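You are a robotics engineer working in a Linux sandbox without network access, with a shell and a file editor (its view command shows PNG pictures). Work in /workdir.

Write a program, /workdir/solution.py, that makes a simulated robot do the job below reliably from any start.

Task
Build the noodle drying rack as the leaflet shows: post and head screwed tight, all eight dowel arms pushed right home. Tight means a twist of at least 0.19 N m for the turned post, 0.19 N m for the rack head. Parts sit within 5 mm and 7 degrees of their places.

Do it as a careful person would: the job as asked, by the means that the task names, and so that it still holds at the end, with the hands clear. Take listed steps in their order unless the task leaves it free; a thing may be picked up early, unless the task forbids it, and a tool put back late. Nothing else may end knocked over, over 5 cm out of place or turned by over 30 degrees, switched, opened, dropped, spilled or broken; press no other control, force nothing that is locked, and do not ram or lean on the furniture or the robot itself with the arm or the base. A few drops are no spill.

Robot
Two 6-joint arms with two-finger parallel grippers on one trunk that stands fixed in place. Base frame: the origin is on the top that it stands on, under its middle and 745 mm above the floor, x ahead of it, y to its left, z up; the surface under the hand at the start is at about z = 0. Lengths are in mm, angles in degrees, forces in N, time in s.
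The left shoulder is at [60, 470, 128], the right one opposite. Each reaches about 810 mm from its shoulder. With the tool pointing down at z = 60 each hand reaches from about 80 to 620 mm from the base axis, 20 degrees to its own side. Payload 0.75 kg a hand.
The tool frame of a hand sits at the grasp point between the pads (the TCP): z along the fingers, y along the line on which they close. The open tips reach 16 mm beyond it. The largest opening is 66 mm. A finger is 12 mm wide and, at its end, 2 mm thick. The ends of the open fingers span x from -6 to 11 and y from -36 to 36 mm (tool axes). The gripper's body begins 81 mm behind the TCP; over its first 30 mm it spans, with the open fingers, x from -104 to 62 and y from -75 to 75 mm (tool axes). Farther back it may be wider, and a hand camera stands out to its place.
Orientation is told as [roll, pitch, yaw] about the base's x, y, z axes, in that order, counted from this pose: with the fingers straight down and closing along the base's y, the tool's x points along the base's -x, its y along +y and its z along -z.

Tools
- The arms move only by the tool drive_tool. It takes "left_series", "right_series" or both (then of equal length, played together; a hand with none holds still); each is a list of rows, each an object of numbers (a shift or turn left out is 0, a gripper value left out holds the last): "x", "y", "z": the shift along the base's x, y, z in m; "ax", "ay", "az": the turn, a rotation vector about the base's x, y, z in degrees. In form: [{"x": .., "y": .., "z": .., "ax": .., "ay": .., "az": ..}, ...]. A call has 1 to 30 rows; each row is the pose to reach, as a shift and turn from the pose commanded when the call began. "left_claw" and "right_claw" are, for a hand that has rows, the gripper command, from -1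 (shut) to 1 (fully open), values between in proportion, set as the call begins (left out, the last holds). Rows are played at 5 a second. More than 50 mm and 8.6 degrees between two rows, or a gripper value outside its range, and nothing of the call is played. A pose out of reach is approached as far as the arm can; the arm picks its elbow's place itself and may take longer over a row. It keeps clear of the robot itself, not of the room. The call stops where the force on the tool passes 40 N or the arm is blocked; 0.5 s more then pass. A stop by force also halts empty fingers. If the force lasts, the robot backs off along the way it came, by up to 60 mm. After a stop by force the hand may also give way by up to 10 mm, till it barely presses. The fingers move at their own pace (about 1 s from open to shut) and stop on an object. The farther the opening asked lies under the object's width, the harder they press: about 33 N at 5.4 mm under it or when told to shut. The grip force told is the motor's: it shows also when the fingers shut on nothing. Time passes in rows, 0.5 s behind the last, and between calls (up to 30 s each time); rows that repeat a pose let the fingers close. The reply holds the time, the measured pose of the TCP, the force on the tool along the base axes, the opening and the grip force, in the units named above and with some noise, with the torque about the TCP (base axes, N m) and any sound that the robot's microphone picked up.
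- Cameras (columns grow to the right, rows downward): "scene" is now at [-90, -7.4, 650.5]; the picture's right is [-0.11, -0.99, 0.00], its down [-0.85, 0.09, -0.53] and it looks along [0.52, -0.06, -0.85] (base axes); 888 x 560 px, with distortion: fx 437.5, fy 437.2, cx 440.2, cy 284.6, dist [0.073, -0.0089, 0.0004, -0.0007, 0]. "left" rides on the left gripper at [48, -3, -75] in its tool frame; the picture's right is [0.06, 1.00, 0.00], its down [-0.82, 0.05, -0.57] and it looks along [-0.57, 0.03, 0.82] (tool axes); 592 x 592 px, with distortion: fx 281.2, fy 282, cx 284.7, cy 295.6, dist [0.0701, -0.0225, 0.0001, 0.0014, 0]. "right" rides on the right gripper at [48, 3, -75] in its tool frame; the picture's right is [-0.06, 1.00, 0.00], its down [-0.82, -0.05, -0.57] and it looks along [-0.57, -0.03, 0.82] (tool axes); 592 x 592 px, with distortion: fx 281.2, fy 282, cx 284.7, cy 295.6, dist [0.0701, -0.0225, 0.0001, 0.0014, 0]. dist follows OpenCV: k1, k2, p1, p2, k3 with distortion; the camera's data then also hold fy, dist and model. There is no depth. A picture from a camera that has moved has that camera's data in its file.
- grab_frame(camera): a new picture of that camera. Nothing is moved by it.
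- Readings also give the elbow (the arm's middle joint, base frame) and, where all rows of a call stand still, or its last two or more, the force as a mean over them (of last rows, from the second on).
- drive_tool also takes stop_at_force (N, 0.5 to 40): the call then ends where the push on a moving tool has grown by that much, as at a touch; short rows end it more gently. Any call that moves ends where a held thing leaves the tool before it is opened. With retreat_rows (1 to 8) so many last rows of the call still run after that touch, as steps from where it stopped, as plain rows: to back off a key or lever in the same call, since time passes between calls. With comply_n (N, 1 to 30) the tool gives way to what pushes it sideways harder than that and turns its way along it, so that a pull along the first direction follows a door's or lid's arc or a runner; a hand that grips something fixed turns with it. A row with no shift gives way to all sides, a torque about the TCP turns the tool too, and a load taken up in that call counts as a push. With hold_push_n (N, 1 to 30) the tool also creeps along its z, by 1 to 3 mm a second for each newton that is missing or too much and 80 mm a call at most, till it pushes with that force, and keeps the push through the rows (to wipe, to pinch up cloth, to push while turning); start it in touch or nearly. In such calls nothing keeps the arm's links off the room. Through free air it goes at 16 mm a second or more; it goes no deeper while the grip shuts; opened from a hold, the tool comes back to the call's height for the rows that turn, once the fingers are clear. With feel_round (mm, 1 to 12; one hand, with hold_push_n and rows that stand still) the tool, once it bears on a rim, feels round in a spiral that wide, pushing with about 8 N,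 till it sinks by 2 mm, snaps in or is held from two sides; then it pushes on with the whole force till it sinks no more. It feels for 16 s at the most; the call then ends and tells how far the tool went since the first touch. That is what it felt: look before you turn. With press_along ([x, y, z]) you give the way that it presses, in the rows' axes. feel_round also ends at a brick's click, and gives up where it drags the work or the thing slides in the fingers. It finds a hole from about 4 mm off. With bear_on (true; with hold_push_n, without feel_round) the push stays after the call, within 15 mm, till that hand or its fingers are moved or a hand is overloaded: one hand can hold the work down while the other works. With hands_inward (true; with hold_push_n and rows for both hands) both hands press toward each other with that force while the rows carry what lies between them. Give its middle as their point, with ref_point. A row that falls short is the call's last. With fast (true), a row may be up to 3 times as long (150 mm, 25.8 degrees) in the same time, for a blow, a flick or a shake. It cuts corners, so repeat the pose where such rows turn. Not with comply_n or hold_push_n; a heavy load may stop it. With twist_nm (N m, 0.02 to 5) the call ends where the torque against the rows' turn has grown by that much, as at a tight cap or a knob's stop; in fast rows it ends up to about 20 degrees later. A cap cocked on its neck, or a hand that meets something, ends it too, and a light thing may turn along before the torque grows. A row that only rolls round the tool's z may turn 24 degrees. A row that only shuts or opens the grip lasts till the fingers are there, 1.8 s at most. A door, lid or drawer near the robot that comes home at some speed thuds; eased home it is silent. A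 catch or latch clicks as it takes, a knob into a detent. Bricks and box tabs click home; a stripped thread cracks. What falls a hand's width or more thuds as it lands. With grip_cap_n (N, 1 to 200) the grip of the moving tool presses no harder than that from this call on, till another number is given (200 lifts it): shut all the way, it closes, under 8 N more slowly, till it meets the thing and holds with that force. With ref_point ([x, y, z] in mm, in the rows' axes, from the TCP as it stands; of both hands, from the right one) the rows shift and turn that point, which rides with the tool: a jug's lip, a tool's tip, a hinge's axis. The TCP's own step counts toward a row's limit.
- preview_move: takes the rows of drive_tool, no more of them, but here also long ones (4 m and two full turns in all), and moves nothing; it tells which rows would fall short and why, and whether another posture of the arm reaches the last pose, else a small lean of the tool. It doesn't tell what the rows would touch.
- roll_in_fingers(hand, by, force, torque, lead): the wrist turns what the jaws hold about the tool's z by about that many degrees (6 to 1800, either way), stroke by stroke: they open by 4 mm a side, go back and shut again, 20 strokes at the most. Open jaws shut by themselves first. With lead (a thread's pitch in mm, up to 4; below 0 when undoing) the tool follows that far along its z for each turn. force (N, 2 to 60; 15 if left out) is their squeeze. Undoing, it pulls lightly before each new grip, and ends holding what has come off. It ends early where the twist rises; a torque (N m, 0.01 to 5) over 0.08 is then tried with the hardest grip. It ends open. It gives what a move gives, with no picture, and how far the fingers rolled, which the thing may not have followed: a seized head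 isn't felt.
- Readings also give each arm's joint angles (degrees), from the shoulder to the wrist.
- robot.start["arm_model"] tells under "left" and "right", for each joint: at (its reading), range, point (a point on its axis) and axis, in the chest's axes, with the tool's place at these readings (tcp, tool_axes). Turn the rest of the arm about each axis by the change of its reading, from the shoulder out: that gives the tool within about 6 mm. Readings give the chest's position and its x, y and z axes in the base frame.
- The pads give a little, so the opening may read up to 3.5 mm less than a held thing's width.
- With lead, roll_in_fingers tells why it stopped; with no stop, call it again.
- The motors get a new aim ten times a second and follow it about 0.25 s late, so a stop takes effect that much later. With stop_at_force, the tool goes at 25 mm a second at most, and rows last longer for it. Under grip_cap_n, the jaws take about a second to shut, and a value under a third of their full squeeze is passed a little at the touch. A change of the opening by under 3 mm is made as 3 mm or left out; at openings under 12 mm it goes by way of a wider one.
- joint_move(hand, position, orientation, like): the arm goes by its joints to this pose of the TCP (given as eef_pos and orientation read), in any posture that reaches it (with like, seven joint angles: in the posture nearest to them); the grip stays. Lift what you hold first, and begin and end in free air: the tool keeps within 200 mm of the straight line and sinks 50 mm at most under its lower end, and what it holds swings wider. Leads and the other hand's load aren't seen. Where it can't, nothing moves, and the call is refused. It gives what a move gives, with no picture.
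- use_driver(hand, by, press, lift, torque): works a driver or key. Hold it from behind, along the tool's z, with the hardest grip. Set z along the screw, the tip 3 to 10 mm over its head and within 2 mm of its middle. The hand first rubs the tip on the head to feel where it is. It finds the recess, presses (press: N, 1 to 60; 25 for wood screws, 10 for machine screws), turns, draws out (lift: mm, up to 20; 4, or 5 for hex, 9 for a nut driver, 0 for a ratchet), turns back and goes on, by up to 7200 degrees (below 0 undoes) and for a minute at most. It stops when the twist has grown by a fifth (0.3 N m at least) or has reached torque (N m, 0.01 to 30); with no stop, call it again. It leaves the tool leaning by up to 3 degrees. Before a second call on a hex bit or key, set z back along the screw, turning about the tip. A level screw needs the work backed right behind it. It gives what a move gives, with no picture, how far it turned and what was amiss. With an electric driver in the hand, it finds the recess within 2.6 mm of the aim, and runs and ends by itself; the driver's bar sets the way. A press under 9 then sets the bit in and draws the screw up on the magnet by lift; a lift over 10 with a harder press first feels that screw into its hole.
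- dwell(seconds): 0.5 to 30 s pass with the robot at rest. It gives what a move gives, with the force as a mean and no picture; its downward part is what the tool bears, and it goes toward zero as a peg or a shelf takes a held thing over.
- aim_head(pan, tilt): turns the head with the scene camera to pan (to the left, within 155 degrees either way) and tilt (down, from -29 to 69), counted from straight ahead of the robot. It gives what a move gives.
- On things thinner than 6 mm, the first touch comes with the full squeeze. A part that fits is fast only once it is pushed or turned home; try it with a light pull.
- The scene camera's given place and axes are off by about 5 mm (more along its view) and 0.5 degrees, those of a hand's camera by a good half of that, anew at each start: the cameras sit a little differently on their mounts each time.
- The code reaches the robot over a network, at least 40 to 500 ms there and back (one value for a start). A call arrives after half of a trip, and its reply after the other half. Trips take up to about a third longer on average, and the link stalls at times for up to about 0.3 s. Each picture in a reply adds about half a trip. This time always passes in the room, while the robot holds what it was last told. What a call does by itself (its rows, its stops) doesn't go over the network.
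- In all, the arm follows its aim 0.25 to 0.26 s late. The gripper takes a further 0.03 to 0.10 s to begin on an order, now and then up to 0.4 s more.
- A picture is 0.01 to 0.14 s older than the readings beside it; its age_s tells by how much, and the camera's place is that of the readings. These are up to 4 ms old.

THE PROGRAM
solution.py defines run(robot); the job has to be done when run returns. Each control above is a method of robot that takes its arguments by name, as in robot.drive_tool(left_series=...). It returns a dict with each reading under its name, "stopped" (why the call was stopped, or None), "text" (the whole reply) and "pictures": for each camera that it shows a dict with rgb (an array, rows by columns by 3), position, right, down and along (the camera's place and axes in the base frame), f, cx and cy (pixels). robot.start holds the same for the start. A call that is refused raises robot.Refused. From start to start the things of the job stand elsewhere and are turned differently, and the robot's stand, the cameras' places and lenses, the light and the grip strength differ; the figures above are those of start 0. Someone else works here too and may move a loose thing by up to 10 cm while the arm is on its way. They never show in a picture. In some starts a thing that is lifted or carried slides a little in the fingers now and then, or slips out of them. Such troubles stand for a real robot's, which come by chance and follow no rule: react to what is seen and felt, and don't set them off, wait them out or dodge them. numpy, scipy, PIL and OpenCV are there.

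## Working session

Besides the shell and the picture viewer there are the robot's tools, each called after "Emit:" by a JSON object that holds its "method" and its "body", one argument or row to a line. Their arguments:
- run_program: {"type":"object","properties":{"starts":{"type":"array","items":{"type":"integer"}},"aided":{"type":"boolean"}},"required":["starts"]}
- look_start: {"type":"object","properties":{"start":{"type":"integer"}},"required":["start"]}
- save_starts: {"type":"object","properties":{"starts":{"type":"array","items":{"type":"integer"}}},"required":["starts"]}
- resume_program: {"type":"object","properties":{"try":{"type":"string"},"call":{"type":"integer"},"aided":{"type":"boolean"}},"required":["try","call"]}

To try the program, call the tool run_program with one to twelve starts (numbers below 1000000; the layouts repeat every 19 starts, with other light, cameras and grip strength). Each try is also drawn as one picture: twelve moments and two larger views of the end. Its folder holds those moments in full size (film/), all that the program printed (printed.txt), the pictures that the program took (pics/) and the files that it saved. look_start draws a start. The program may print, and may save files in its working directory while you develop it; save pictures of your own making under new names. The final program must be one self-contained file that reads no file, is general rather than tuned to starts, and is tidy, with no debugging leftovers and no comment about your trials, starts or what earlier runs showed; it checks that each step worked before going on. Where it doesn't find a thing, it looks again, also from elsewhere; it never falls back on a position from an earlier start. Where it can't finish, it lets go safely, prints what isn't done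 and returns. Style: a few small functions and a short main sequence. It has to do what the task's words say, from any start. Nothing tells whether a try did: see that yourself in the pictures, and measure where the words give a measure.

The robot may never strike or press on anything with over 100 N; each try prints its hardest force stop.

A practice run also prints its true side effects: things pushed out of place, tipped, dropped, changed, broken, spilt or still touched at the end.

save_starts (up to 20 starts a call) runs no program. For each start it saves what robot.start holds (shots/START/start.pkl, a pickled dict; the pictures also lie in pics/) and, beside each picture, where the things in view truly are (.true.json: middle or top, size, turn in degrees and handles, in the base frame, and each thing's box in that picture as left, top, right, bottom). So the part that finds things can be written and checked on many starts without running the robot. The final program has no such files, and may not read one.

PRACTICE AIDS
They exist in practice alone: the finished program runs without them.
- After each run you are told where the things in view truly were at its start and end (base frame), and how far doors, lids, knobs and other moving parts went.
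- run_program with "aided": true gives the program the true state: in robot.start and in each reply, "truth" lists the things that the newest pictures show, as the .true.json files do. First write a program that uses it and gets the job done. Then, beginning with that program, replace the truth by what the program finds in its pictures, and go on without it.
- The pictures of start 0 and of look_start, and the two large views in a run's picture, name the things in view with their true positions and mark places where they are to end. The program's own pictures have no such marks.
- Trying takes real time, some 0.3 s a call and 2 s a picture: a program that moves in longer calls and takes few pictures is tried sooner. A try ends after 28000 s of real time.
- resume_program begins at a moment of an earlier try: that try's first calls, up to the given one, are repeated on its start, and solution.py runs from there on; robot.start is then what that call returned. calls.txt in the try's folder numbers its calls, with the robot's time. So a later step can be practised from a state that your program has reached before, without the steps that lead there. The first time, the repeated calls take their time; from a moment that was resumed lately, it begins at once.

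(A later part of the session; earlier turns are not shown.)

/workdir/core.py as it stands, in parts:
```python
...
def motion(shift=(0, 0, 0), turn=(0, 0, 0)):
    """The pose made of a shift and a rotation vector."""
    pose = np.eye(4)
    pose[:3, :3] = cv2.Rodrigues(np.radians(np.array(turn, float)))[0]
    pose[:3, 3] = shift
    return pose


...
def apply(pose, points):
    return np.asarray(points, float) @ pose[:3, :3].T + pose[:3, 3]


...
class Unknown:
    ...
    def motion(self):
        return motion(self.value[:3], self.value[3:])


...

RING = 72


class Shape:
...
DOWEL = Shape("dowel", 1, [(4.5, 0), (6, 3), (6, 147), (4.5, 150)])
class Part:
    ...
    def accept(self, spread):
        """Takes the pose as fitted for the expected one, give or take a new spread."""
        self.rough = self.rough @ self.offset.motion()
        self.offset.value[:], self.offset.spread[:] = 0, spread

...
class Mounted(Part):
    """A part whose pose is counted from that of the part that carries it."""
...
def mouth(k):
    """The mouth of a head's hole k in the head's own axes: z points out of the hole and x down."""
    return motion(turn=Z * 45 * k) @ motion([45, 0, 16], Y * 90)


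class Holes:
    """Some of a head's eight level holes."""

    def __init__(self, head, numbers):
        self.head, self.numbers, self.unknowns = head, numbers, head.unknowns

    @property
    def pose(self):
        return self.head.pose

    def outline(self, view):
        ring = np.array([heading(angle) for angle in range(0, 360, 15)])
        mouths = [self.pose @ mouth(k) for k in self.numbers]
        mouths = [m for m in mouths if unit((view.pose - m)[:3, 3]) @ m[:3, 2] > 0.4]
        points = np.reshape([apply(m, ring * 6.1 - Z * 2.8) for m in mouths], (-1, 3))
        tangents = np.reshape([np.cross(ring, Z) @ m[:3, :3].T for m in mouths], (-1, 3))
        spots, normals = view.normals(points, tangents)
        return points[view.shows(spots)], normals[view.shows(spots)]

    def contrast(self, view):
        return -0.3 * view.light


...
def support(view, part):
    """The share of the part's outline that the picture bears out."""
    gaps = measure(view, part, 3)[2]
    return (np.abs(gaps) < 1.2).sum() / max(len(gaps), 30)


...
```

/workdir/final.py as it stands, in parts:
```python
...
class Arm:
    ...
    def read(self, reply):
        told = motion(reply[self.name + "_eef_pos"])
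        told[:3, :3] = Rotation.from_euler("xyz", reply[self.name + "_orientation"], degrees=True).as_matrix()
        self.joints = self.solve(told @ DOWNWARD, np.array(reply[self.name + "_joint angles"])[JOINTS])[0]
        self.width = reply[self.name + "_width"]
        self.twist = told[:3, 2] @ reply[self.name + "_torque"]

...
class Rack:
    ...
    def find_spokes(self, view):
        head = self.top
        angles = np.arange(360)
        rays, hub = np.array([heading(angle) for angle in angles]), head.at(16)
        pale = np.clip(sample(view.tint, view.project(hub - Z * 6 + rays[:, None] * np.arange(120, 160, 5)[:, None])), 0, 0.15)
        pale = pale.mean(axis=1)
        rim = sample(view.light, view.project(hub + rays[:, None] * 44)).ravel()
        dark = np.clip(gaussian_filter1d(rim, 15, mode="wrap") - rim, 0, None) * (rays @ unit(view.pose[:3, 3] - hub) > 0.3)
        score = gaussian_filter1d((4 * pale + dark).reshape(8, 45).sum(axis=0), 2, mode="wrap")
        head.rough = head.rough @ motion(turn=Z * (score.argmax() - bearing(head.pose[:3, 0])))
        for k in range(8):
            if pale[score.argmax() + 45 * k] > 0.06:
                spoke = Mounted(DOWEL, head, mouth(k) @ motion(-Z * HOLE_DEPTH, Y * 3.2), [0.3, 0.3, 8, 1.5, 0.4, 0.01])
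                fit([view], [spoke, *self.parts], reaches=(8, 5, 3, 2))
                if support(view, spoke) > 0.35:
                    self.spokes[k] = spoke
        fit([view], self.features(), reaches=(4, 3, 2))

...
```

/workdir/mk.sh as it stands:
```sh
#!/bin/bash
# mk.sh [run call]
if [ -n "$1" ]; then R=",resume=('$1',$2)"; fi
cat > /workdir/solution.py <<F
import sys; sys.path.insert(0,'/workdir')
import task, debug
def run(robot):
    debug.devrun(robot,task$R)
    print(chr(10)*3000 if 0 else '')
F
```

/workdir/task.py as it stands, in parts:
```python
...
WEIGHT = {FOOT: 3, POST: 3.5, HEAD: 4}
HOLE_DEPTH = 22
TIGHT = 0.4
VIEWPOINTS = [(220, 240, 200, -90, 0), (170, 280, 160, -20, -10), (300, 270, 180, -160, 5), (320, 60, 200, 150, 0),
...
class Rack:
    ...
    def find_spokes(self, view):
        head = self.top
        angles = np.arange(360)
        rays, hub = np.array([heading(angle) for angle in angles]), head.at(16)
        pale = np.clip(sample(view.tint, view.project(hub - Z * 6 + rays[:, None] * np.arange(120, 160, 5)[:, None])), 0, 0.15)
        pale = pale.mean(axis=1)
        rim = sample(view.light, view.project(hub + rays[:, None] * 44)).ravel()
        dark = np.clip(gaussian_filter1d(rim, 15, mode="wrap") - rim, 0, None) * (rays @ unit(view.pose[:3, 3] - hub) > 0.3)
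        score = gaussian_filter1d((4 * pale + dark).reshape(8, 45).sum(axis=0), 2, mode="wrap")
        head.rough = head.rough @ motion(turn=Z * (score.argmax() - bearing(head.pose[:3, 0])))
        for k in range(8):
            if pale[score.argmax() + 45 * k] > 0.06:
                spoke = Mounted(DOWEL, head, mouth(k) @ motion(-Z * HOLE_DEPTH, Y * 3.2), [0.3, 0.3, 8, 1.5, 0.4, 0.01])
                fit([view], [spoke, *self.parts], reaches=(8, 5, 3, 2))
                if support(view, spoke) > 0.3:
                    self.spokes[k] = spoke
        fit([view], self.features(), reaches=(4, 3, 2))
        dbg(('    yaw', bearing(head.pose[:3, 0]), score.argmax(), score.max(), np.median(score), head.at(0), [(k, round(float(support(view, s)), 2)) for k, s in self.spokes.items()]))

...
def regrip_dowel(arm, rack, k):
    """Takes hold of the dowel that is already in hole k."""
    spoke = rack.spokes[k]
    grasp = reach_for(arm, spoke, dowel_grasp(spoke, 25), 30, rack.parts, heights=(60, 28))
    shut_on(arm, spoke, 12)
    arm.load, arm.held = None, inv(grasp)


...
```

```bash
cd /workdir; python - <<'F'
s=open('core.py').read()
def rep(a,b):
    global s
    assert s.count(a)==1,a
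    s=s.replace(a,b)
rep('''class Holes:
''','''class Spoke(Mounted):
    """The dowel in a head's hole k. It droops a little, and its inner end is hidden."""

    def __init__(self, head, k):
        super().__init__(DOWEL, head, mouth(k) @ motion(-Z * HOLE_DEPTH, Y * 3.2), [0.3, 0.3, 8, 1.5, 0.4, 0.01])

    def outline(self, view):
        points, normals = super().outline(view)
        bare = apply(inv(self.pose), points)[:, 2] > HOLE_DEPTH + 4
        return points[bare], normals[bare]


class Holes:
''')
rep('RING = 72\n','RING = 72\nHOLE_DEPTH = 22\n')
open('core.py','w').write(s)
s=open('task.py').read()
rep('HOLE_DEPTH = 22\n','')
rep('spoke = Mounted(DOWEL, head, mouth(k) @ motion(-Z * HOLE_DEPTH, Y * 3.2), [0.3, 0.3, 8, 1.5, 0.4, 0.01])','spoke = Spoke(head, k)')
rep('''    spoke = rack.spokes[k]
''','''    spoke = rack.spokes[k]
    spoke.accept([0.3, 0.3, 0.3, 1.5, 0.4, 0.01])
''')
rep('support(view, spoke) > 0.3:','support(view, spoke) > 0.35:')
open('task.py','w').write(s)
F
./mk.sh
```

```text
(no output)
```

Emit:
{"method": "run_program", "body": {
  "starts": [1,9,15],
  "aided": true
}}

```text
start 1: the program ran to its end; ended at 2445 s after 1301 calls; force stops 6, the hardest at 50 N; side effects: none; picture: runs/033_start1/film.png
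truly, at the start (base frame, mm): noodle rack foot middle [203.0, 40.0, 20.0], turned 87.0 degrees; dowel arm middle [191.0, 313.0, 20.0], turned -7.0 degrees; dowel arm middle [186.0, 271.0, 20.0], turned -7.0 degrees; dowel arm middle [181.0, 228.0, 20.0], turned -7.0 degrees; dowel arm middle [176.0, 183.0, 20.0], turned -7.0 degrees; dowel arm middle [166.0, -112.0, 20.0], turned -6.0 degrees; dowel arm middle [161.0, -155.0, 20.0], turned -6.0 degrees; dowel arm middle [157.0, -198.0, 20.0], turned -6.0 degrees; dowel arm middle [152.0, -241.0, 20.0], turned -6.0 degrees; turned post middle [562.0, 317.0, 23.0], turned -145.0 degrees; rack head middle [338.0, -219.0, 28.0], turned 172.0 degrees; dowel rest middle [159.0, -177.0, 10.0], turned -96.0 degrees; rack leaflet middle [587.0, -374.0, 133.0], turned -88.0 degrees; dowel rest middle [184.0, 248.0, 10.0], turned -97.0 degrees
truly, at the end (base frame, mm): noodle rack foot middle [89.0, 236.0, 30.0], turned -53.0 degrees; dowel arm middle [257.0, 421.0, 20.0], turned -23.0 degrees; dowel arm middle [230.0, 385.0, 20.0], turned -23.0 degrees; dowel arm middle [391.0, -86.0, 6.0], turned 79.0 degrees; dowel arm middle [131.0, 133.0, 217.0], turned 121.0 degrees; dowel arm middle [179.0, -49.0, 6.0], turned 137.0 degrees; dowel arm middle [162.0, -155.0, 20.0], turned -9.0 degrees; dowel arm middle [155.0, -197.0, 20.0], turned -9.0 degrees; dowel arm middle [149.0, -240.0, 20.0], turned -9.0 degrees; turned post middle [84.0, 226.0, 130.0], turned -80.0 degrees; rack head middle [79.0, 215.0, 238.0], turned 33.0 degrees; dowel rest middle [222.0, 366.0, 10.0], turned -113.0 degrees; fine semolina bag middle [615.0, 520.0, 85.0], turned -80.0 degrees; rack leaflet middle [587.0, -374.0, 133.0], turned -88.0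 degrees
gin [227.4 155.7 217.4]
[1250]   sight right [ 1.4 -0.4  8.8  0.1 -2.1  0. ] [ 0.7  1.2  0.3  0.2 -0.2  0.1] 0.38 0.32 rack 0.47 0.83 [224.6  67.5 201.3] origin [223.3 -21.2 213. ]
[1251]      T dowel arm [226, 222, 214] yaw 89 tilt 46 [205, 223] r 154.0 az 89
[1251]      T dowel arm [222, -64, 212] yaw 88 tilt 104 [201, 223] r 132.0 az -91
[1256]   guided [0.7 0.7 4.1] [-0.3 -2.7  3.2]
[1257]   guided [ 0.3 -2.1  2.9]
[1258]   guided [-0.6  0.6  3.8]
[1259]     push -1 0 [ 1.2 -0.8  0.2] [1.8 3.2 2.5]
[1260]     push -6 0 [ 2.7 -2.  -1.8] [3.8 6.2 0.1]
[1261]   ! stopped in row 2 (right hand): the held thing left the tool; the commanded pose is now the measured one
[1261]   ~ heard: thud
Trouble: the dowel slipped out of the right hand
[1264]   ! stopped in row 8 (left hand): the held thing left the tool; the commanded pose is now the measured one
Trouble: the dowel slipped out of the left hand
== step 4 call 1272 t 2383.6 cpu 81
[1273]   rack [ 87.4 226.5  -0.1] 0.78 0.61 0.68 [ 87.1 226.1  25.7] [ 87.2 226.4 201.9]
[1273]     yaw 0.41 0 2.29 0.19 [ 87.2 226.4 201.9] [(0, 0.98), (7, 1.0)]
[1274]      T noodle rack foot [87, 227, 20] yaw -42 tilt 0 [0, 40] 
[1274]      T dowel arm [256, 419, 20] yaw -22 tilt 15 [12, 27] 
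[1274]      T dowel arm [229, 383, 20] yaw -23 tilt 15 [12, 27] 
[1274]      T dowel arm [192, 230, 211] yaw 2 tilt 46 [196, 227] r 105.0 az 2
[1274]      T dowel arm [156, 157, 214] yaw 134 tilt 15 [203, 225] r 98.3 az -45
[1274]      T dowel arm [179, -49, 6] yaw 137 tilt 45 [-2, 15] 
[1274]      T turned post [87, 227, 121] yaw -69 tilt 0 [26, 215] 
[1274]      T rack head [87, 227, 229] yaw 45 tilt 0 [201, 256] 
[1274]      T dowel rest [221, 363, 10] yaw -113 tilt 0 [0, 20] 
[1285]   inspected [(1, 8.0), (-44, 1.0)]
[1288]   hover left head 45 0.56 [ 87.6 226.2 228.2] [ 0.3 -0.2 -1.3]
[1292]   carry [ 0.1  1.1 -2.5] 30.6
[1295]   ! stopped in row 15 (left hand): the held thing left the tool; the commanded pose is now the measured one
Trouble: a move was stopped: stopped in row 15 (left hand): the held thing left the tool; the commanded pose is now the measured one
== step 4 call 1299 t 2443.8 cpu 82
[1300]   rack [ 91.4 237.6   0. ] 0.55 0.5 0.05 [ 91.3 237.2  25.9] [ 92.1 237.2 204.1]
Trouble: the head is not to be seen on the post
== step 4 call 1300 t 2443.8 cpu 82
[1301]   rack [ 91.4 237.6   0. ] 0.54 0.5 0.07 [ 91.3 237.1  25.9] [ 92.2 237.  203.6]
Trouble: the head is not to be seen on the post
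Not done pushing in the dowels

start 9: the program ran to its end; ended at 2109 s after 1194 calls; force stops 0; side effects: none; picture: runs/033_start9/film.png
truly, at the start (base frame, mm): noodle rack foot middle [321.0, -138.0, 20.0], turned 1.0 degrees; dowel arm middle [274.0, 224.0, 20.0], turned -29.0 degrees; dowel arm middle [253.0, 186.0, 20.0], turned -29.0 degrees; dowel arm middle [233.0, 149.0, 20.0], turned -29.0 degrees; dowel arm middle [211.0, 109.0, 20.0], turned -29.0 degrees; dowel arm middle [217.0, -332.0, 20.0], turned 18.0 degrees; dowel arm middle [231.0, -373.0, 20.0], turned 18.0 degrees; dowel arm middle [244.0, -413.0, 20.0], turned 18.0 degrees; dowel arm middle [258.0, -454.0, 20.0], turned 18.0 degrees; turned post middle [565.0, 297.0, 23.0], turned 62.0 degrees; rack head middle [393.0, -388.0, 28.0], turned 179.0 degrees; fine semolina bag middle [615.0, 420.0, 85.0], turned -80.0 degrees; dowel rest middle [238.0, -394.0, 10.0], turned -72.0 degrees; rack leaflet middle [591.0, -514.0, 133.0], turned -88.0 degrees; dowel rest middle [243.0, 167.0, 10.0], turned -119.0 degrees
truly, at the end (base frame, mm): noodle rack foot middle [223.0, -71.0, 20.0], turned -21.0 degrees; dowel arm middle [285.0, 229.0, 20.0], turned -32.0 degrees; dowel arm middle [225.0, 216.0, 20.0], turned -27.0 degrees; dowel arm middle [15.0, -71.0, 6.0], turned -125.0 degrees; dowel arm middle [411.0, -153.0, 6.0], turned -94.0 degrees; dowel arm middle [397.0, -425.0, 6.0], turned 48.0 degrees; dowel arm middle [127.0, -653.0, 6.0], turned -115.0 degrees; dowel arm middle [85.0, -240.0, 6.0], turned 140.0 degrees; dowel arm middle [244.0, -460.0, 20.0], turned 32.0 degrees; turned post middle [223.0, -71.0, 121.0], turned -23.0 degrees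; rack head middle [223.0, -71.0, 229.0], turned 178.0 degrees; dowel rest middle [213.0, -404.0, 10.0], turned -58.0 degrees; rack leaflet middle [603.0, -515.0, 133.0], turned -90.0 degrees; fine semolina bag middle [615.0, 420.0, 85.0], turned -80.0 degrees
9.9 -74.4 200.2]
[1104]     yaw 43.13 44 1.62 0.24 [219.7 -74.4 200.2] []
[1104]   dowels left [([203.0, 92.0], np.float64(0.98)), ([285.0, 223.0], np.float64(1.0))]
[1105]      T dowel arm [210, 97, 12] yaw -95 tilt 103 [-1, 25] 
[1108]   hover left dowel 80 0.88 [207.5  92.   18.6] [ 4.2  0.3 -1.4]
[1110]   hover left dowel 28 0.83 [207.2  92.6  17.4] [-0.3  0.6 -1.2]
[1115]   ! stopped in row 5 (left hand): the held thing left the tool; the commanded pose is now the measured one
Trouble: the dowel slipped out of the left hand
== step 4 call 1119 t 1969.1 cpu 69
[1120]   rack [219.6 -74.4  -0.1] 0.69 0.63 0.85 [219.4 -74.5  25.7] [219.8 -74.4 200.2]
[1120]     yaw 43.35 44 1.56 0.24 [219.7 -74.3 200.2] []
[1120]   dowels left [([283.0, 225.0], np.float64(0.92))]
[1121]      T dowel arm [285, 229, 20] yaw -31 tilt 93 [14, 26] 
[1121]      T dowel arm [247, 219, 26] yaw -99 tilt 138 [3, 49] 
[1124]   hover left dowel 80 0.9 [283.  225.   20.4] [-0.1  0.1  0.4]
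[1126]   hover left dowel 28 0.88 [282.8 225.   20.1] [-0.2 -0.1 -0.3]
[1135]   dowels right [([76.0, -238.0], np.float64(0.95)), ([-7.0, -104.0], np.float64(0.64)), ([240.0, -464.0], np.float64(0.69))]
[1140]   hover right dowel 80 0.92 [  71.  -234.2   18.4] [-4.9  3.4 -1.5]
[1141]      T dowel arm [284, 543, 322] yaw -60 tilt 74 [309, 335] r 617.0 az 84
[1141]      T dowel arm [224, 216, 20] yaw -27 tilt 75 [4, 35] 
[1142]   hover right dowel 28 0.32 [  65.5 -230.2   18.4] [-5.5  4.1 -0.1]
Trouble: the dowel is not where it was
[1143]      T dowel arm [286, 229, 219] yaw -32 tilt 74 [212, 227] r 306.5 az 78
== step 4 call 1156 t 2038.0 cpu 71
[1157]   rack [219.6 -74.4  -0.1] 0.68 0.63 0.85 [219.4 -74.5  25.7] [219.8 -74.4 200.2]
[1157]     yaw 43.23 44 1.57 0.24 [219.6 -74.4 200.2] []
[1157]   dowels left [([223.0, 212.0], np.float64(0.95)), ([282.0, 225.0], np.float64(1.0))]
[1158]      T dowel arm [285, 229, 20] yaw -31 tilt 75 [12, 27] 
[1161]   hover left dowel 80 0.87 [222.5 211.9  20.8] [-0.1  0.   0.8]
[1163]   hover left dowel 28 0.81 [221.4 212.2  21.1] [-1.1  0.3  0.3]
[1172]   dowels right [([13.0, -72.0], np.float64(0.67)), ([77.0, -239.0], np.float64(0.93)), ([240.0, -464.0], np.float64(0.69))]
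[1176]   hover right dowel 80 0.5 [  3.3 -91.3  19.8] [ -9.3 -19.3  -0.2]
[1177]      T dowel rest [249, 176, 10] yaw -122 tilt 0 [0, 20] 
[1178]   hover right dowel 28 0.4 [  -3.6 -103.2   19. ] [ -6.9 -11.9  -0.8]
Trouble: the right hand has not got the dowel
Not done pushing in the dowels

start 15: the program ran to its end; ended at 1474 s after 772 calls; force stops 2, the hardest at 49 N; side effects: none; picture: runs/033_start15/film.png
truly, at the start (base frame, mm): noodle rack foot middle [535.0, 260.0, 20.0], turned -102.0 degrees; dowel arm middle [197.0, 275.0, 20.0], turned -3.0 degrees; dowel arm middle [194.0, 232.0, 20.0], turned -3.0 degrees; dowel arm middle [191.0, 189.0, 20.0], turned -3.0 degrees; dowel arm middle [189.0, 144.0, 20.0], turned -3.0 degrees; dowel arm middle [305.0, -140.0, 20.0], turned -7.0 degrees; dowel arm middle [300.0, -183.0, 20.0], turned -7.0 degrees; dowel arm middle [295.0, -226.0, 20.0], turned -7.0 degrees; dowel arm middle [290.0, -268.0, 20.0], turned -7.0 degrees; turned post middle [396.0, 499.0, 23.0], turned -102.0 degrees; rack head middle [464.0, -247.0, 28.0], turned 177.0 degrees; dowel rest middle [297.0, -205.0, 10.0], turned -97.0 degrees; dowel rest middle [193.0, 210.0, 10.0], turned -93.0 degrees; rack leaflet middle [644.0, -349.0, 133.0], turned -90.0 degrees
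truly, at the end (base frame, mm): noodle rack foot middle [214.0, 26.0, 20.0], turned 0.0 degrees; dowel arm middle [135.0, 86.0, 214.0], turned 144.0 degrees; dowel arm middle [116.0, 17.0, 214.0], turned 5.0 degrees; dowel arm middle [204.0, 123.0, 214.0], turned -84.0 degrees; dowel arm middle [152.0, -52.0, 214.0], turned 52.0 degrees; dowel arm middle [274.0, 103.0, 214.0], turned -127.0 degrees; dowel arm middle [312.0, 38.0, 214.0], turned 9.0 degrees; dowel arm middle [291.0, -35.0, 214.0], turned -37.0 degrees; dowel arm middle [226.0, -72.0, 215.0], turned -82.0 degrees; turned post middle [214.0, 26.0, 121.0], turned -174.0 degrees; rack head middle [214.0, 26.0, 229.0], turned -40.0 degrees
2.1), (-175, 0.9), (-130, 2.1), (-40, 1.1)]
[699]   dowels left [([197.0, 192.0], np.float64(0.98))]
[703]   hover left dowel 80 0.99 [195.8 191.7  21.4] [-0.8 -0.   1.4]
[705]   hover left dowel 28 0.89 [197.  192.2  20.3] [ 1.2  0.5 -1.1]
[715]   dowels right [([288.0, -277.0], np.float64(0.88))]
[719]   hover right dowel 80 0.95 [ 287.  -276.    20.8] [-1.4  0.7  0.8]
[720]      T dowel arm [272, 545, 312] yaw -59 tilt 28 [274, 350] r 521.3 az 84
[721]   hover right dowel 28 0.98 [ 286.9 -276.1   21. ] [-0.1 -0.2  0.2]
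[736]   sight left [-0.6 -1.3 -0.8  0.4 -0.3 -0.3] [ 0.6  0.4  0.8 -0.3  0.  -0.3] 0.68 0.66 rack 0.34 0.75 [216.7  22.5 198.2] origin [208.5 111.1 214.3]
[736]   sight right [-0.3 -1.  -0.6  0.3 -0.2 -0.2] [-1.  -0.8  3.6 -0.1  0.1  0.2] 0.65 0.58 rack 0.48 0.75 [216.7  22.5 198.2] origin [225.6 -66.2 213.8]
[737]      T dowel arm [198, 181, 214] yaw -84 tilt 14 [207, 221] r 154.7 az 96
[737]      T dowel arm [232, -130, 214] yaw -83 tilt 12 [206, 222] r 158.1 az -83
[742]   guided [ 0.1 -1.   3.2] [-0.5  0.1  4.3]
[743]     push -1 0 [-1.1 -0.2 -0.3] [ 1.  -2.  -0.4]
[744]     push -6 0 [-0.1 -0.3 -5.3] [ 1.5 -0.7 -6.3]
[745]     push -11 0 [  0.2  -0.2 -10.5] [  0.4  -0.3 -11.7]
[746]     push -16 0 [ -0.1   0.  -15.2] [  0.7  -0.6 -16. ]
[747]     push -22 0 [  1.    0.5 -21.2] [  0.3  -0.4 -21.3]
[748]     push -25 4 [  1.3  -0.3 -23.5] [  1.4   1.  -21.4]
[749]     push -25 8 [  0.4  -0.7 -24.5] [  1.9   1.5 -21.6]
[750]   pushed [-23.25, -22.83] [218.5  21.5 197.1]
[751]      T dowel arm [116, 16, 214] yaw 5 tilt 15 [203, 225] r 98.4 az -175
[751]      T dowel arm [204, 123, 215] yaw -84 tilt 15 [204, 225] r 98.5 az 96
[751]      T dowel arm [274, 103, 214] yaw -127 tilt 15 [203, 225] r 98.4 az 52
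[751]      T dowel arm [312, 38, 214] yaw 9 tilt 15 [203, 225] r 98.9 az 8
[751]      T dowel arm [292, -35, 214] yaw -37 tilt 15 [203, 225] r 98.4 az -38
[751]      T dowel arm [226, -72, 216] yaw -82 tilt 12 [208, 225] r 97.7 az -83
[751]      T turned post [214, 25, 121] yaw -174 tilt 0 [26, 215] 
[751]      T rack head [214, 25, 229] yaw -40 tilt 0 [201, 256] 
== step 4 call 755 t 1436.6 cpu 55
[762]   rack [216.3  21.2  -0. ] 0.47 0.56 0.73 [216.1  21.1  26.8] [216.2  21.3 200.6]
[762]     yaw 5.68 6 3.33 0.76 [216.2  21.3 200.7] [(0, 0.61), (1, 0.7), (2, 0.97), (3, 1.0), (4, 0.62), (5, 0.76), (6, 0.94), (7, 0.96)]
[772]   inspected [(5, 1.1), (50, 0.8), (95, 0.8), (140, 2.0), (-175, 0.6), (-130, 1.5), (-85, 0.8), (-40, 1.2)]
BUILT
```

```bash
cd /workdir; grep -v "   T \|push -\|guided\|yaw \|settle\|carry" runs/033_start1/printed.txt | cut -c1-210 | head -120
```

```text
== step 0 call 0 t None cpu 0
[53]   calibrated 11 [91. 81. 77. 76. 92. 85. 98. 95. 83. 96. 90. 80. 92. 88. 92.] [-0.5 -1.8 -2.1 -0.2  0.1 -0. ] [-0.1 -0.2  0.3  0.6 -0.   0.1  1.5  0.5 -1.6] [ 0.4  0.   0.2 -1.6  0.4  1.4  2.2  1.1  0.1]
[53]   plays [0.8 0.4 0.2 0.7 0.6 0.5 0.3 0.2 0.3 0.5 0.1 0.5 0.5 0.7] [array([203.6,  39.6,  10.3]), array([568.2, 320.2,  22.6]), array([ 339. , -220.1,   27.4])]
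== step 1 call 53 t 118.3 cpu 20
[54]   rack [203.6  39.7  -0. ] 0.81 0.0 0.0 [203.6  39.7  28. ] [203.8  39.7 204. ]
[54]   spot [230.  28.   0.] [30.3] 21.94
[58]   hover left foot 80 1.0 [203.7  39.8  10.2] [0.  0.2 0.2]
[60]   hover left foot 28 0.96 [203.3  39.7  10.6] [-0.4 -0.1  0.4]
== step 1 call 70 t 146.6 cpu 22
[74]   rack [227.8  29.7  -0. ] 0.8 0.0 0.0 [227.8  29.7  28. ] [227.9  29.8 204. ]
== step 2 call 74 t 154.8 cpu 22
[75]   rack [227.9  29.8  -0. ] 0.82 0.0 0.0 [227.9  29.8  28. ] [228.   29.8 204. ]
[79]   hover left post 80 0.8 [568.5 319.9  24.2] [-2.2 -1.6  2.4]
[81]   hover left post 28 0.88 [565.4 317.5  24. ] [-3.2 -2.4 -0.2]
[91]   sight left [-2.2 -1.2 -0.1  0.3  0.1 -0. ] [ 0.3  0.   1.8 -0.   0.3 -0.1] 0.54 0.91 rack 0.26 0.62 [227.7  29.7  -0. ] origin [226.8  24.9  66. ]
[98]   pressed [ 2.1  0.1 -8.1]
[100]   sight left [-1.  -0.4 -3.4  0.2 -1.2 -0.3] [ 0.5 -0.1  1.9 -0.   0.2 -0.1] 0.55 0.92 rack 0.06 0.68 [228.1  29.6  -0. ] origin [227.2  29.9  31.7]
[100]   on stud [-0.2 -0.9 -7.8]
== step 2 call 103 t 196.2 cpu 24
[107]   rack [228.   29.6  -0. ] 0.74 0.92 0.0 [227.9  29.6  30.2] [228.1  29.6 204. ]
[113]   hover left post 45 0.7 [227.8  29.2 118.2] [-0.5 -0.4 -0.1]
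[118]   stroke 0 [228.3  30.6 204.3] False 0.06 -135 []
[124]   stroke 1 [227.3  30.9 204.1] False 0.03 -135 []
[130]   stroke 2 [227.7  30.5 203. ] False 0.07 -135 []
[136]   stroke 3 [228.   30.3 202.4] False 0.08 -135 []
[142]   stroke 4 [227.4  30.9 200.2] False 0.07 -135 []
[148]   ! stopped in row 8 (left hand): the torque grew by the amount asked; the commanded pose is now the measured one
[148]   stroke 5 [227.4  31.5 199.4] True -0.04 37 []
[163]   stroke 6 [227.5  35.  194.2] True 0.46 101 [ 9. 30. 38. 31. 24. 32. 37. 51. 46.]
== step 2 call 166 t 303.9 cpu 24
[171]   rack [226.5  33.6  -0. ] 0.73 0.9 0.0 [226.2  33.6  27.2] [226.7  33.7 204. ]
== step 3 call 171 t 314.6 cpu 25
[172]   rack [226.5  33.7  -0. ] 0.75 0.91 0.0 [226.2  33.6  27.2] [226.7  33.7 204. ]
[176]   hover right head 80 0.98 [ 338.7 -220.    27.2] [-0.3  0.1 -0.5]
[178]   hover right head 28 0.88 [ 338.7 -219.9   27.5] [-0.1  0.1  0.3]
[190]   sight right [-1.2 -0.4  2.4 -0.1  0.3 -0.3] [-0.5  0.3  0.  -0.  -0.1  0. ] 0.77 0.72 rack 0.2 0.74 [226.1  33.7  27.1] origin [226.2  36.8 240.2]
[196]   pressed [ 0.4  0.5 -8.5]
[198]   sight right [-0.8  0.1  0.4  0.1  0.9  0.1] [-0.5  0.4 -0.3 -0.  -0.   0. ] 0.76 0.57 rack 0.16 0.64 [226.   33.7  27.1] origin [226.3  33.4 207. ]
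[198]   on stud [ 0.1 -0.3 -8.5]
== step 3 call 201 t 351.2 cpu 26
[204]   rack [226.5  33.7  -0. ] 0.76 0.61 0.86 [226.2  33.6  26.5] [227.2  33.9 205.8]
[209]   hover left head 45 0.61 [226.8  34.1 233.9] [-0.3  0.2  0.4]
[214]   stroke 0 [226.   34.5 255.5] False 0.03 -134 []
[220]   stroke 1 [225.6  35.8 256. ] False 0.05 -134 []
[226]   stroke 2 [224.8  36.2 254.7] False 0.06 -134 []
[232]   stroke 3 [224.7  36.4 255.8] False 0.06 -134 []
[238]   stroke 4 [225.   36.1 251.3] False 0.06 -134 []
[244]   ! stopped in row 8 (left hand): the torque grew by the amount asked; the commanded pose is now the measured one
[244]   stroke 5 [223.5  37.9 252.1] True -0.24 24 []
[258]   stroke 6 [225.2  39.2 249.1] True 0.57 106 [36. 29. 19. 17.  9. 23. 43. 57.]
== step 3 call 261 t 453.9 cpu 27
[266]   rack [223.8  37.7  -0.1] 0.69 0.63 0.86 [223.5  37.7  26.5] [224.1  37.8 201.4]
== step 4 call 266 t 464.4 cpu 27
[267]   rack [223.8  37.6  -0.1] 0.71 0.63 0.85 [223.4  37.7  26.6] [224.1  37.8 201.4]
[267]   dowels left [([177.0, 183.0], np.float64(1.0)), ([182.0, 228.0], np.float64(0.97)), ([187.0, 270.0], np.float64(0.97)), ([193.0, 313.0], np.float64(1.0))]
[271]   hover left dowel 80 0.99 [175.5 183.   21. ] [-1.6  0.3  1. ]
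[273]   hover left dowel 28 0.87 [175.7 183.3  20.9] [ 0.2  0.2 -0.2]
[282]   dowels right [([166.0, -113.0], np.float64(0.92)), ([162.0, -156.0], np.float64(0.95)), ([158.0, -199.0], np.float64(0.87)), ([154.0, -242.0], np.float64(0.84))]
[287]   hover right dowel 80 0.95 [ 167.3 -113.2   21.1] [1.5 0.1 1. ]
[289]   hover right dowel 28 0.84 [ 166.9 -112.7   21. ] [-0.4  0.4 -0.1]
[301]   sight left [ 0.  -1.   0.   0.3  0.1 -0.1] [-0.1  0.2 -0.1  0.1 -0.  -0.1] 0.5 0.59 rack 0.65 0.85 [224.1  37.9 201.3] origin [228.8 127.9 217.7]
[301]   sight right [-0.8 -0.5 -0.6  0.   0.  -0.2] [ 0.   0.6 -0.1  0.1 -0.  -0.1] 0.65 0.59 rack 0.48 0.85 [224.1  37.9 201.3] origin [221.3 -52.3 219.9]
[315]   pushed [-21.18, -24.14] [224.9  37.7 201.4]
== step 4 call 320 t 543.8 cpu 29
[327]   rack [224.6  37.5  -0.1] 0.73 0.59 0.87 [224.3  37.6  26.7] [224.9  37.8 201.5]
[337]   inspected [(88, 0.7), (-92, 0.7)]
[341]   hover left head 45 0.72 [224.8  37.2 229. ] [-0.  -0.6 -0.1]
== step 4 call 349 t 597.5 cpu 30
[353]   rack [228.3  30.6  -0. ] 0.58 0.64 0.84 [227.9  30.8  26.4] [228.6  30.9 201.2]
[363]   inspected [(45, 1.0), (-135, 1.1)]
[363]   dowels left [([181.0, 227.0], np.float64(0.97)), ([187.0, 270.0], np.float64(1.0)), ([192.0, 313.0], np.float64(0.97))]
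[367]   hover left dowel 80 0.98 [182.  227.8  20.7] [0.6 0.6 0.7]
[369]   hover left dowel 28 0.93 [181.9 227.8  21.1] [-0.1 -0.1  0.4]
[378]   dowels right [([162.0, -155.0], np.float64(0.95)), ([157.0, -198.0], np.float64(0.85)), ([154.0, -241.0], np.float64(0.9))]
[382]   ! stopped in row 2 (right hand): the force on the tool passed its limit at 44 N (the readings are from after the stop); the commanded pose is now the me
Trouble: a move was stopped: stopped in row 2 (right hand): the force on the tool passed its limit at 44 N (the readings are from after the stop); the commanded pose is now the measured one
== step 4 call 396 t 696.0 cpu 33
[397]   rack [228.4  32.4  -0. ] 0.49 0.63 0.83 [228.1  32.4  26.4] [228.7  32.5 201.3]
[407]   inspected [(44, 1.0), (-136, 2.9)]
[407]   dowels left [([182.0, 227.0], np.float64(0.96)), ([188.0, 270.0], np.float64(1.0)), ([191.0, 313.0], np.float64(0.97))]
[411]   hover left dowel 80 0.94 [182.2 227.1  20.8] [0.3 0.3 0.8]
[413]   hover left dowel 28 0.91 [182.  227.2  21.1] [-0.2  0.1  0.3]
[423]   dowels right [([162.0, -155.0], np.float64(0.93)), ([157.0, -198.0], np.float64(0.86)), ([155.0, -241.0], np.float64(0.9))]
[427]   ! stopped in row 2 (right hand): the force on the tool passed its limit at 42 N (the readings are from after the stop); the commanded pose is now the me
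Trouble: a move was stopped: stopped in row 2 (right hand): the force on the tool passed its limit at 42 N (the readings are from after the stop); the commanded pose is now the measured one
== step 4 call 441 t 788.4 cpu 35
[442]   rack [228.2  32.9  -0. ] 0.48 0.61 0.83 [227.9  32.8  26.2] [228.5  33.  201.3]
[452]   inspected [(43, 0.9), (-137, 7.0)]
[452]   dowels left [([185.0, 226.0], np.float64(0.97)), ([187.0, 269.0], np.float64(1.0)), ([192.0, 312.0], np.float64(0.97))]
[456]   hover left dowel 80 0.94 [183.4 226.5  21. ] [-1.6  0.8  1. ]
[458]   hover left dowel 28 0.91 [183.2 226.5  21.2] [-0.1  0.   0.2]
[467]   dowels right [([162.0, -155.0], np.float64(0.95)), ([157.0, -198.0], np.float64(0.84)), ([155.0, -241.0], np.float64(0.9))]
[471]   ! stopped in row 2 (right hand): the force on the tool passed its limit at 40 N (the readings are from after the stop); the commanded pose is now the me
Trouble: a move was stopped: stopped in row 2 (right hand): the force on the tool passed its limit at 40 N (the readings are from after the stop); the commanded pose is now the measured one
== step 4 call 484 t 878.0 cpu 38
[485]   rack [227.4  34.5  -0. ] 0.47 0.62 0.84 [227.1  34.5  26. ] [227.7  34.8 201.2]
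[495]   inspected [(45, 0.9)]
[495]   dowels left [([185.0, 226.0], np.float64(0.99)), ([187.0, 270.0], np.float64(0.97)), ([192.0, 312.0], np.float64(0.97))]
[499]   hover left dowel 80 0.98 [183.7 226.4  21. ] [-1.4  0.5  1. ]
[501]   hover left dowel 28 0.92 [183.7 226.8  21. ] [-0.   0.4  0.1]
[510]   dowels right [([260.0, -44.0], np.float64(0.59)), ([162.0, -155.0], np.float64(0.96)), ([157.0, -198.0], np.float64(0.85)), ([154.0, -241.0], np.float64(0.91))]
[513]   ! stopped in row 6 (right hand): the force on the tool passed its limit at 50 N (the readings are from after the stop); the commanded pose is now the me
Trouble: a move was stopped: stopped in row 6 (right hand): the force on the tool passed its limit at 50 N (the readings are from after the stop); the commanded pose is now the measured one
== step 4 call 527 t 965.5 cpu 40
[528]   rack [225.5  46.7  -0.1] 0.59 0.61 0.84 [225.3  46.5  26.2] [225.9  46.8 201.3]
[538]   inspected [(45, 1.1)]
[538]   dowels left [([184.0, 225.0], np.float64(0.97)), ([188.0, 270.0], np.float64(0.99)), ([191.0, 313.0], np.float64(0.97))]
[542]   hover left dowel 80 0.97 [184.3 226.1  21. ] [0.4 0.6 1. ]
[544]   hover left dowel 28 0.95 [184.3 226.2  21. ] [0.  0.2 0. ]
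[553]   dowels right [([256.0, -28.0], np.float64(0.6)), ([162.0, -155.0], np.float64(0.95)), ([157.0, -198.0], np.float64(0.84)), ([154.0, -241.0], np.float64(0.89))]
[556]   ! stopped in row 6 (right hand): the force on the tool passed its limit at 46 N (the readings are from after the stop); the commanded pose is now the me
Trouble: a move was stopped: stopped in row 6 (right hand): the force on the tool passed its limit at 46 N (the readings are from after the stop); the commanded pose is now the measured one
== step 4 call 569 t 1052.3 cpu 43
[570]   rack [224.1  60.1  -0.1] 0.56 0.63 0.85 [223.8  60.1  26.4] [224.6  60.3 201.2]
[580]   inspected [(43, 1.4)]
[580]   dowels left [([185.0, 224.0], np.float64(0.99)), ([187.0, 269.0], np.float64(0.96)), ([191.0, 312.0], np.float64(0.97))]
[584]   hover left dowel 80 0.97 [185.5 224.9  21.3] [0.7 0.4 1.3]
[586]   hover left dowel 28 0.93 [185.3 224.9  20.9] [-0.1  0.  -0.3]
[595]   dowels right [([197.0, -31.0], np.float64(0.63)), ([162.0, -155.0], np.float64(0.96)), ([157.0, -198.0], np.float64(0.85)), ([154.0, -241.0], np.float64(0.89))]
[598]   ! stopped in row 6 (right hand): the force on the tool passed its limit at 45 N (the readings are from after the stop); the commanded pose is now the me
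```

```bash
cd /workdir; grep -v "push -\|guided\|yaw .*\[\]\|settle\|carry" runs/033_start9/printed.txt | cut -c1-210 | sed -n '1,16p;60,150p'
```

```text
== step 0 call 0 t None cpu 0
[53]   calibrated 11 [92. 76. 89. 86. 94. 89. 95. 92. 85. 78. 86. 93. 72. 83. 76.] [-0.5  2.7 -1.1  0.1 -0.1 -0.3] [ 0.1  0.1  0.3 -0.8  2.4  3.2  5.9 -4.9 -0.9] [-0.3  0.1 -0.3  0.7  2.2  1.9  1.3 -4.3 -0.7]
[53]   plays [0.7 0.6 0.3 0.6 0.7 0.3 0.8 0.3 0.4 0.2 0.5 0.4 0.2 0.6] [array([ 317.7, -141.8,   10.3]), array([557. , 295.6,  23.1]), array([ 389.4, -392. ,   27.5])]
== step 1 call 53 t 115.2 cpu 19
[54]   rack [ 317.8 -141.8   -0. ] 0.84 0.0 0.0 [ 317.8 -141.8   28. ] [ 317.9 -141.8  204. ]
[54]   spot [214. -68.   0.] [32.8] 32.81
[59]   hover right foot 80 0.99 [ 317.5 -141.4    9.8] [-0.3  0.5 -0.2]
[61]   hover right foot 28 0.96 [ 317.5 -141.4   10.3] [-0.1  0.   0.6]
== step 1 call 70 t 146.4 cpu 20
[74]   rack [213.9 -68.6  -0. ] 0.86 0.0 0.0 [214.  -68.6  28. ] [214.2 -68.6 204. ]
== step 2 call 74 t 154.2 cpu 20
[75]   rack [213.9 -68.6  -0. ] 0.84 0.0 0.0 [213.9 -68.6  28. ] [214.1 -68.6 204. ]
[76]      T noodle rack foot [217, -65, 20] yaw 3 tilt 0 [0, 40] 
[80]   hover left post 80 0.77 [557.6 295.9  23.1] [-0.3  0.2  0.5]
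[82]   hover left post 28 0.8 [558.4 295.4  22.2] [ 0.8 -0.5 -0.9]
[89]   yaw 260 -99.72 [ 61.2  11.7 107.  119.3  42.5  46.8]
[240]   stroke 3 [212.7 -70.9 252.3] False 0.06 133 []
[246]   stroke 4 [213.1 -71.  251.1] False 0.02 133 []
[252]   ! stopped in row 6 (right hand): the torque grew by the amount asked; the commanded pose is now the measured one
[252]   stroke 5 [213.1 -72.6 251.7] True -0.24 -52 []
[264]   stroke 6 [210.9 -73.1 250.2] True 0.41 -115 [27. 27. 18. 19. 42. 41.]
== step 3 call 267 t 460.2 cpu 25
[271]   rack [213.6 -72.3  -0.1] 0.75 0.61 0.82 [213.3 -72.3  25.8] [213.7 -72.3 200.1]
== step 4 call 271 t 468.3 cpu 26
[272]   rack [213.6 -72.3  -0.1] 0.73 0.61 0.84 [213.3 -72.3  25.8] [213.7 -72.2 200.2]
[273]      T noodle rack foot [216, -69, 20] yaw 0 tilt 0 [0, 40] 
[273]      T turned post [216, -69, 121] yaw -2 tilt 0 [26, 215] 
[273]      T rack head [216, -69, 229] yaw -162 tilt 0 [201, 256] 
[276]   hover right head 45 0.59 [213.  -72.  228.6] [-0.6  0.2  0.7]
== step 4 call 285 t 487.3 cpu 26
[289]   rack [211.9 -69.6  -0. ] 0.72 0.63 0.81 [211.6 -69.5  26.3] [212.  -69.4 200.3]
[289]   dowels left [([208.0, 106.0], np.float64(0.97)), ([230.0, 145.0], np.float64(0.98)), ([252.0, 182.0], np.float64(1.0)), ([271.0, 221.0], np.float64(0.97))]
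[290]      T noodle rack foot [215, -66, 20] yaw -18 tilt 0 [0, 40] 
[290]      T turned post [215, -66, 121] yaw -21 tilt 0 [26, 215] 
[290]      T rack head [215, -66, 229] yaw -180 tilt 0 [201, 256] 
[294]   hover left dowel 80 0.98 [208.7 105.5  20.6] [ 0.4 -0.4  0.6]
[296]   hover left dowel 28 0.98 [208.8 105.3  20.5] [ 0.1 -0.2 -0.1]
[305]   dowels right [([214.0, -336.0], np.float64(0.92)), ([227.0, -377.0], np.float64(0.96)), ([241.0, -417.0], np.float64(0.88)), ([254.0, -458.0], np.float64(0.73))]
[309]   hover right dowel 80 1.0 [ 213.2 -335.5   20.5] [-0.5  0.2  0.5]
[310]      T dowel arm [275, 225, 20] yaw -29 tilt 12 [13, 27] 
[310]      T dowel arm [254, 187, 20] yaw -29 tilt 12 [13, 27] 
[310]      T dowel arm [233, 150, 20] yaw -29 tilt 12 [13, 27] 
[310]      T dowel arm [283, 544, 321] yaw -60 tilt 18 [307, 335] r 613.8 az 84
[311]   hover right dowel 28 0.98 [ 212.9 -335.7   20.3] [-0.3 -0.2 -0.2]
[315]   ! stopped in row 5 (right hand): the held thing left the tool; the commanded pose is now the measured one
Trouble: the dowel slipped out of the right hand
== step 4 call 329 t 567.5 cpu 28
[330]   rack [211.9 -69.6  -0. ] 0.71 0.63 0.81 [211.6 -69.5  26.3] [212.  -69.5 200.3]
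[330]   dowels left [([210.0, 106.0], np.float64(0.95)), ([230.0, 146.0], np.float64(1.0)), ([252.0, 183.0], np.float64(0.98)), ([271.0, 221.0], np.float64(0.95))]
[331]      T dowel arm [212, 110, 20] yaw -29 tilt 15 [12, 27] 
[331]      T dowel arm [213, -333, 20] yaw 19 tilt 15 [12, 27] 
[334]   hover left dowel 80 0.98 [209.6 106.2  20.6] [-0.7  0.3  0.6]
[336]   hover left dowel 28 0.98 [209.3 106.1  20.2] [-0.2 -0.1 -0.3]
[345]   dowels right [([210.0, -337.0], np.float64(0.88)), ([226.0, -377.0], np.float64(0.87)), ([241.0, -417.0], np.float64(0.9)), ([254.0, -458.0], np.float64(0.67))]
[349]   hover right dowel 80 0.99 [ 209.2 -336.8   20.4] [-1.2  0.1  0.5]
[350]      T dowel arm [285, 542, 320] yaw -60 tilt 16 [307, 334] r 612.0 az 83
[351]   hover right dowel 28 0.98 [ 209.2 -337.    20.3] [-0.  -0.2 -0.1]
[366]   sight left [-0.2  0.1 -0.7  0.  -0.3  0.2] [ 0.6 -1.   0.3  0.2 -0.  -0. ] 0.76 0.61 rack 0.59 0.84 [211.7 -69.5 200.3] origin [213.7  20.2 218.2]
[366]   sight right [ 0.1  0.8  0.2 -0.3 -0.4 -0. ] [-0.1  0.5  0.3 -0.   0.1  0. ] 0.63 0.55 rack 0.86 0.84 [211.7 -69.5 200.3] origin [ 210.9 -158.3  217.8]
[367]      T dowel arm [214, 89, 217] yaw -90 tilt 15 [209, 225] r 155.0 az 90
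[367]      T dowel arm [215, -221, 215] yaw 90 tilt 15 [207, 222] r 155.0 az -90
[380]   pushed [-22.46, -22.48] [214.6 -68.2 200.4]
[381]      T noodle rack foot [218, -65, 20] yaw -18 tilt 0 [0, 40] 
[381]      T dowel arm [218, 33, 216] yaw -91 tilt 15 [207, 225] r 98.0 az 90
[381]      T dowel arm [218, -163, 216] yaw 91 tilt 16 [207, 225] r 98.0 az -90
[381]      T turned post [218, -65, 121] yaw -21 tilt 0 [26, 215] 
[381]      T rack head [218, -65, 229] yaw -180 tilt 0 [201, 256] 
== step 4 call 385 t 646.9 cpu 30
[392]   rack [215.1 -68.1  -0. ] 0.67 0.62 0.82 [214.9 -68.   26.2] [215.2 -68.  200.4]
[392]     yaw 0.12 0 2.32 0.3 [215.1 -67.8 200.4] [(2, 0.89), (6, 1.0)]
[393]      T dowel arm [218, 34, 214] yaw -90 tilt 15 [203, 225] r 99.0 az 90
[393]      T dowel arm [219, -163, 214] yaw 91 tilt 15 [203, 225] r 98.0 az -89
[402]   inspected [(90, 0.7), (-90, 0.2)]
[406]   hover right head 45 0.65 [214.9 -67.9 228.8] [-0.3  0.1  0.5]
== step 4 call 415 t 701.5 cpu 31
[419]   rack [213.9 -69.7  -0. ] 0.56 0.63 0.8 [213.7 -69.6  26.3] [213.9 -69.6 200.5]
[419]     yaw 0.02 0 1.91 0.33 [213.9 -69.7 200.5] [(3, 1.0), (7, 0.96)]
[420]      T noodle rack foot [217, -66, 20] yaw 27 tilt 0 [0, 40] 
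[420]      T dowel arm [148, 3, 214] yaw -46 tilt 15 [203, 225] r 97.6 az 135
[420]      T dowel arm [286, -135, 214] yaw 135 tilt 15 [203, 225] r 97.6 az -45
[420]      T turned post [217, -66, 121] yaw 24 tilt 0 [26, 215] 
[420]      T rack head [217, -66, 229] yaw -135 tilt 0 [201, 256] 
[429]   inspected [(135, 0.1), (-45, 0.4)]
[429]   dowels left [([230.0, 146.0], np.float64(0.98)), ([252.0, 183.0], np.float64(1.0)), ([271.0, 221.0], np.float64(0.95))]
[433]   hover left dowel 80 0.99 [230.8 145.9  20.7] [ 0.4 -0.3  0.7]
[435]   hover left dowel 28 0.97 [230.5 146.   20.4] [-0.3  0.1 -0.4]
[444]   dowels right [([227.0, -376.0], np.float64(0.92)), ([242.0, -417.0], np.float64(0.94)), ([254.0, -458.0], np.float64(0.67))]
[448]   hover right dowel 80 0.96 [ 226.4 -375.8   20.2] [-0.6  0.6  0.3]
[449]      T dowel arm [275, 227, 20] yaw -29 tilt 13 [13, 27] 
[449]      T dowel arm [255, 189, 20] yaw -29 tilt 13 [13, 27] 
[449]      T dowel arm [285, 542, 319] yaw -60 tilt 12 [306, 332] r 611.8 az 84
[450]   hover right dowel 28 0.99 [ 226.3 -376.    20.3] [-0.1 -0.2  0.1]
[463]   sight left [-0.7  0.  -0.   0.   2.3  0.2] [ 0.6 -0.7  0.3  0.1  0.   0. ] 0.73 0.61 rack 0.54 0.81 [213.8 -69.6 200.6] origin [214.5  20.7 213.4]
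[463]   sight right [ 0.4  0.8 -1.4 -0.3 -1.2 -0.1] [-0.3  0.5  0.7 -0.1 -0.   0.1] 0.69 0.56 rack 0.83 0.81 [213.8 -69.6 200.6] origin [ 212.4 -159.6  218.4]
[464]      T dowel arm [217, 89, 219] yaw -90 tilt 13 [211, 227] r 155.0 az 90
[464]      T dowel arm [218, -221, 217] yaw 90 tilt 11 [209, 224] r 155.0 az -90
[464]      T dowel arm [244, -413, 20] yaw 18 tilt 12 [13, 27] 
[464]      T dowel arm [258, -454, 20] yaw 18 tilt 12 [13, 27] 
[464]      T dowel rest [244, 169, 10] yaw -119 tilt 0 [0, 20] 
[477]   pushed [-22.78, -22.16] [214.6 -68.9 200.5]
[478]      T dowel arm [288, -134, 214] yaw 136 tilt 15 [203, 225] r 97.6 az -44
[478]      T dowel arm [219, -164, 217] yaw 91 tilt 14 [208, 225] r 98.0 az -89
== step 4 call 482 t 808.4 cpu 35
[489]   rack [214.5 -68.8  -0. ] 0.52 0.62 0.8 [214.2 -68.9  26.3] [214.5 -68.9 200.6]
[489]     yaw 0.43 0 2.47 0.27 [214.6 -68.9 200.6] [(2, 0.94), (3, 1.0), (6, 1.0), (7, 0.96)]
[499]   inspected [(90, 0.1), (135, 0.1), (-90, 0.4), (-45, 0.6)]
[503]   hover right head 45 0.67 [214.3 -69.1 228.8] [-0.1 -0.2  0.2]
```

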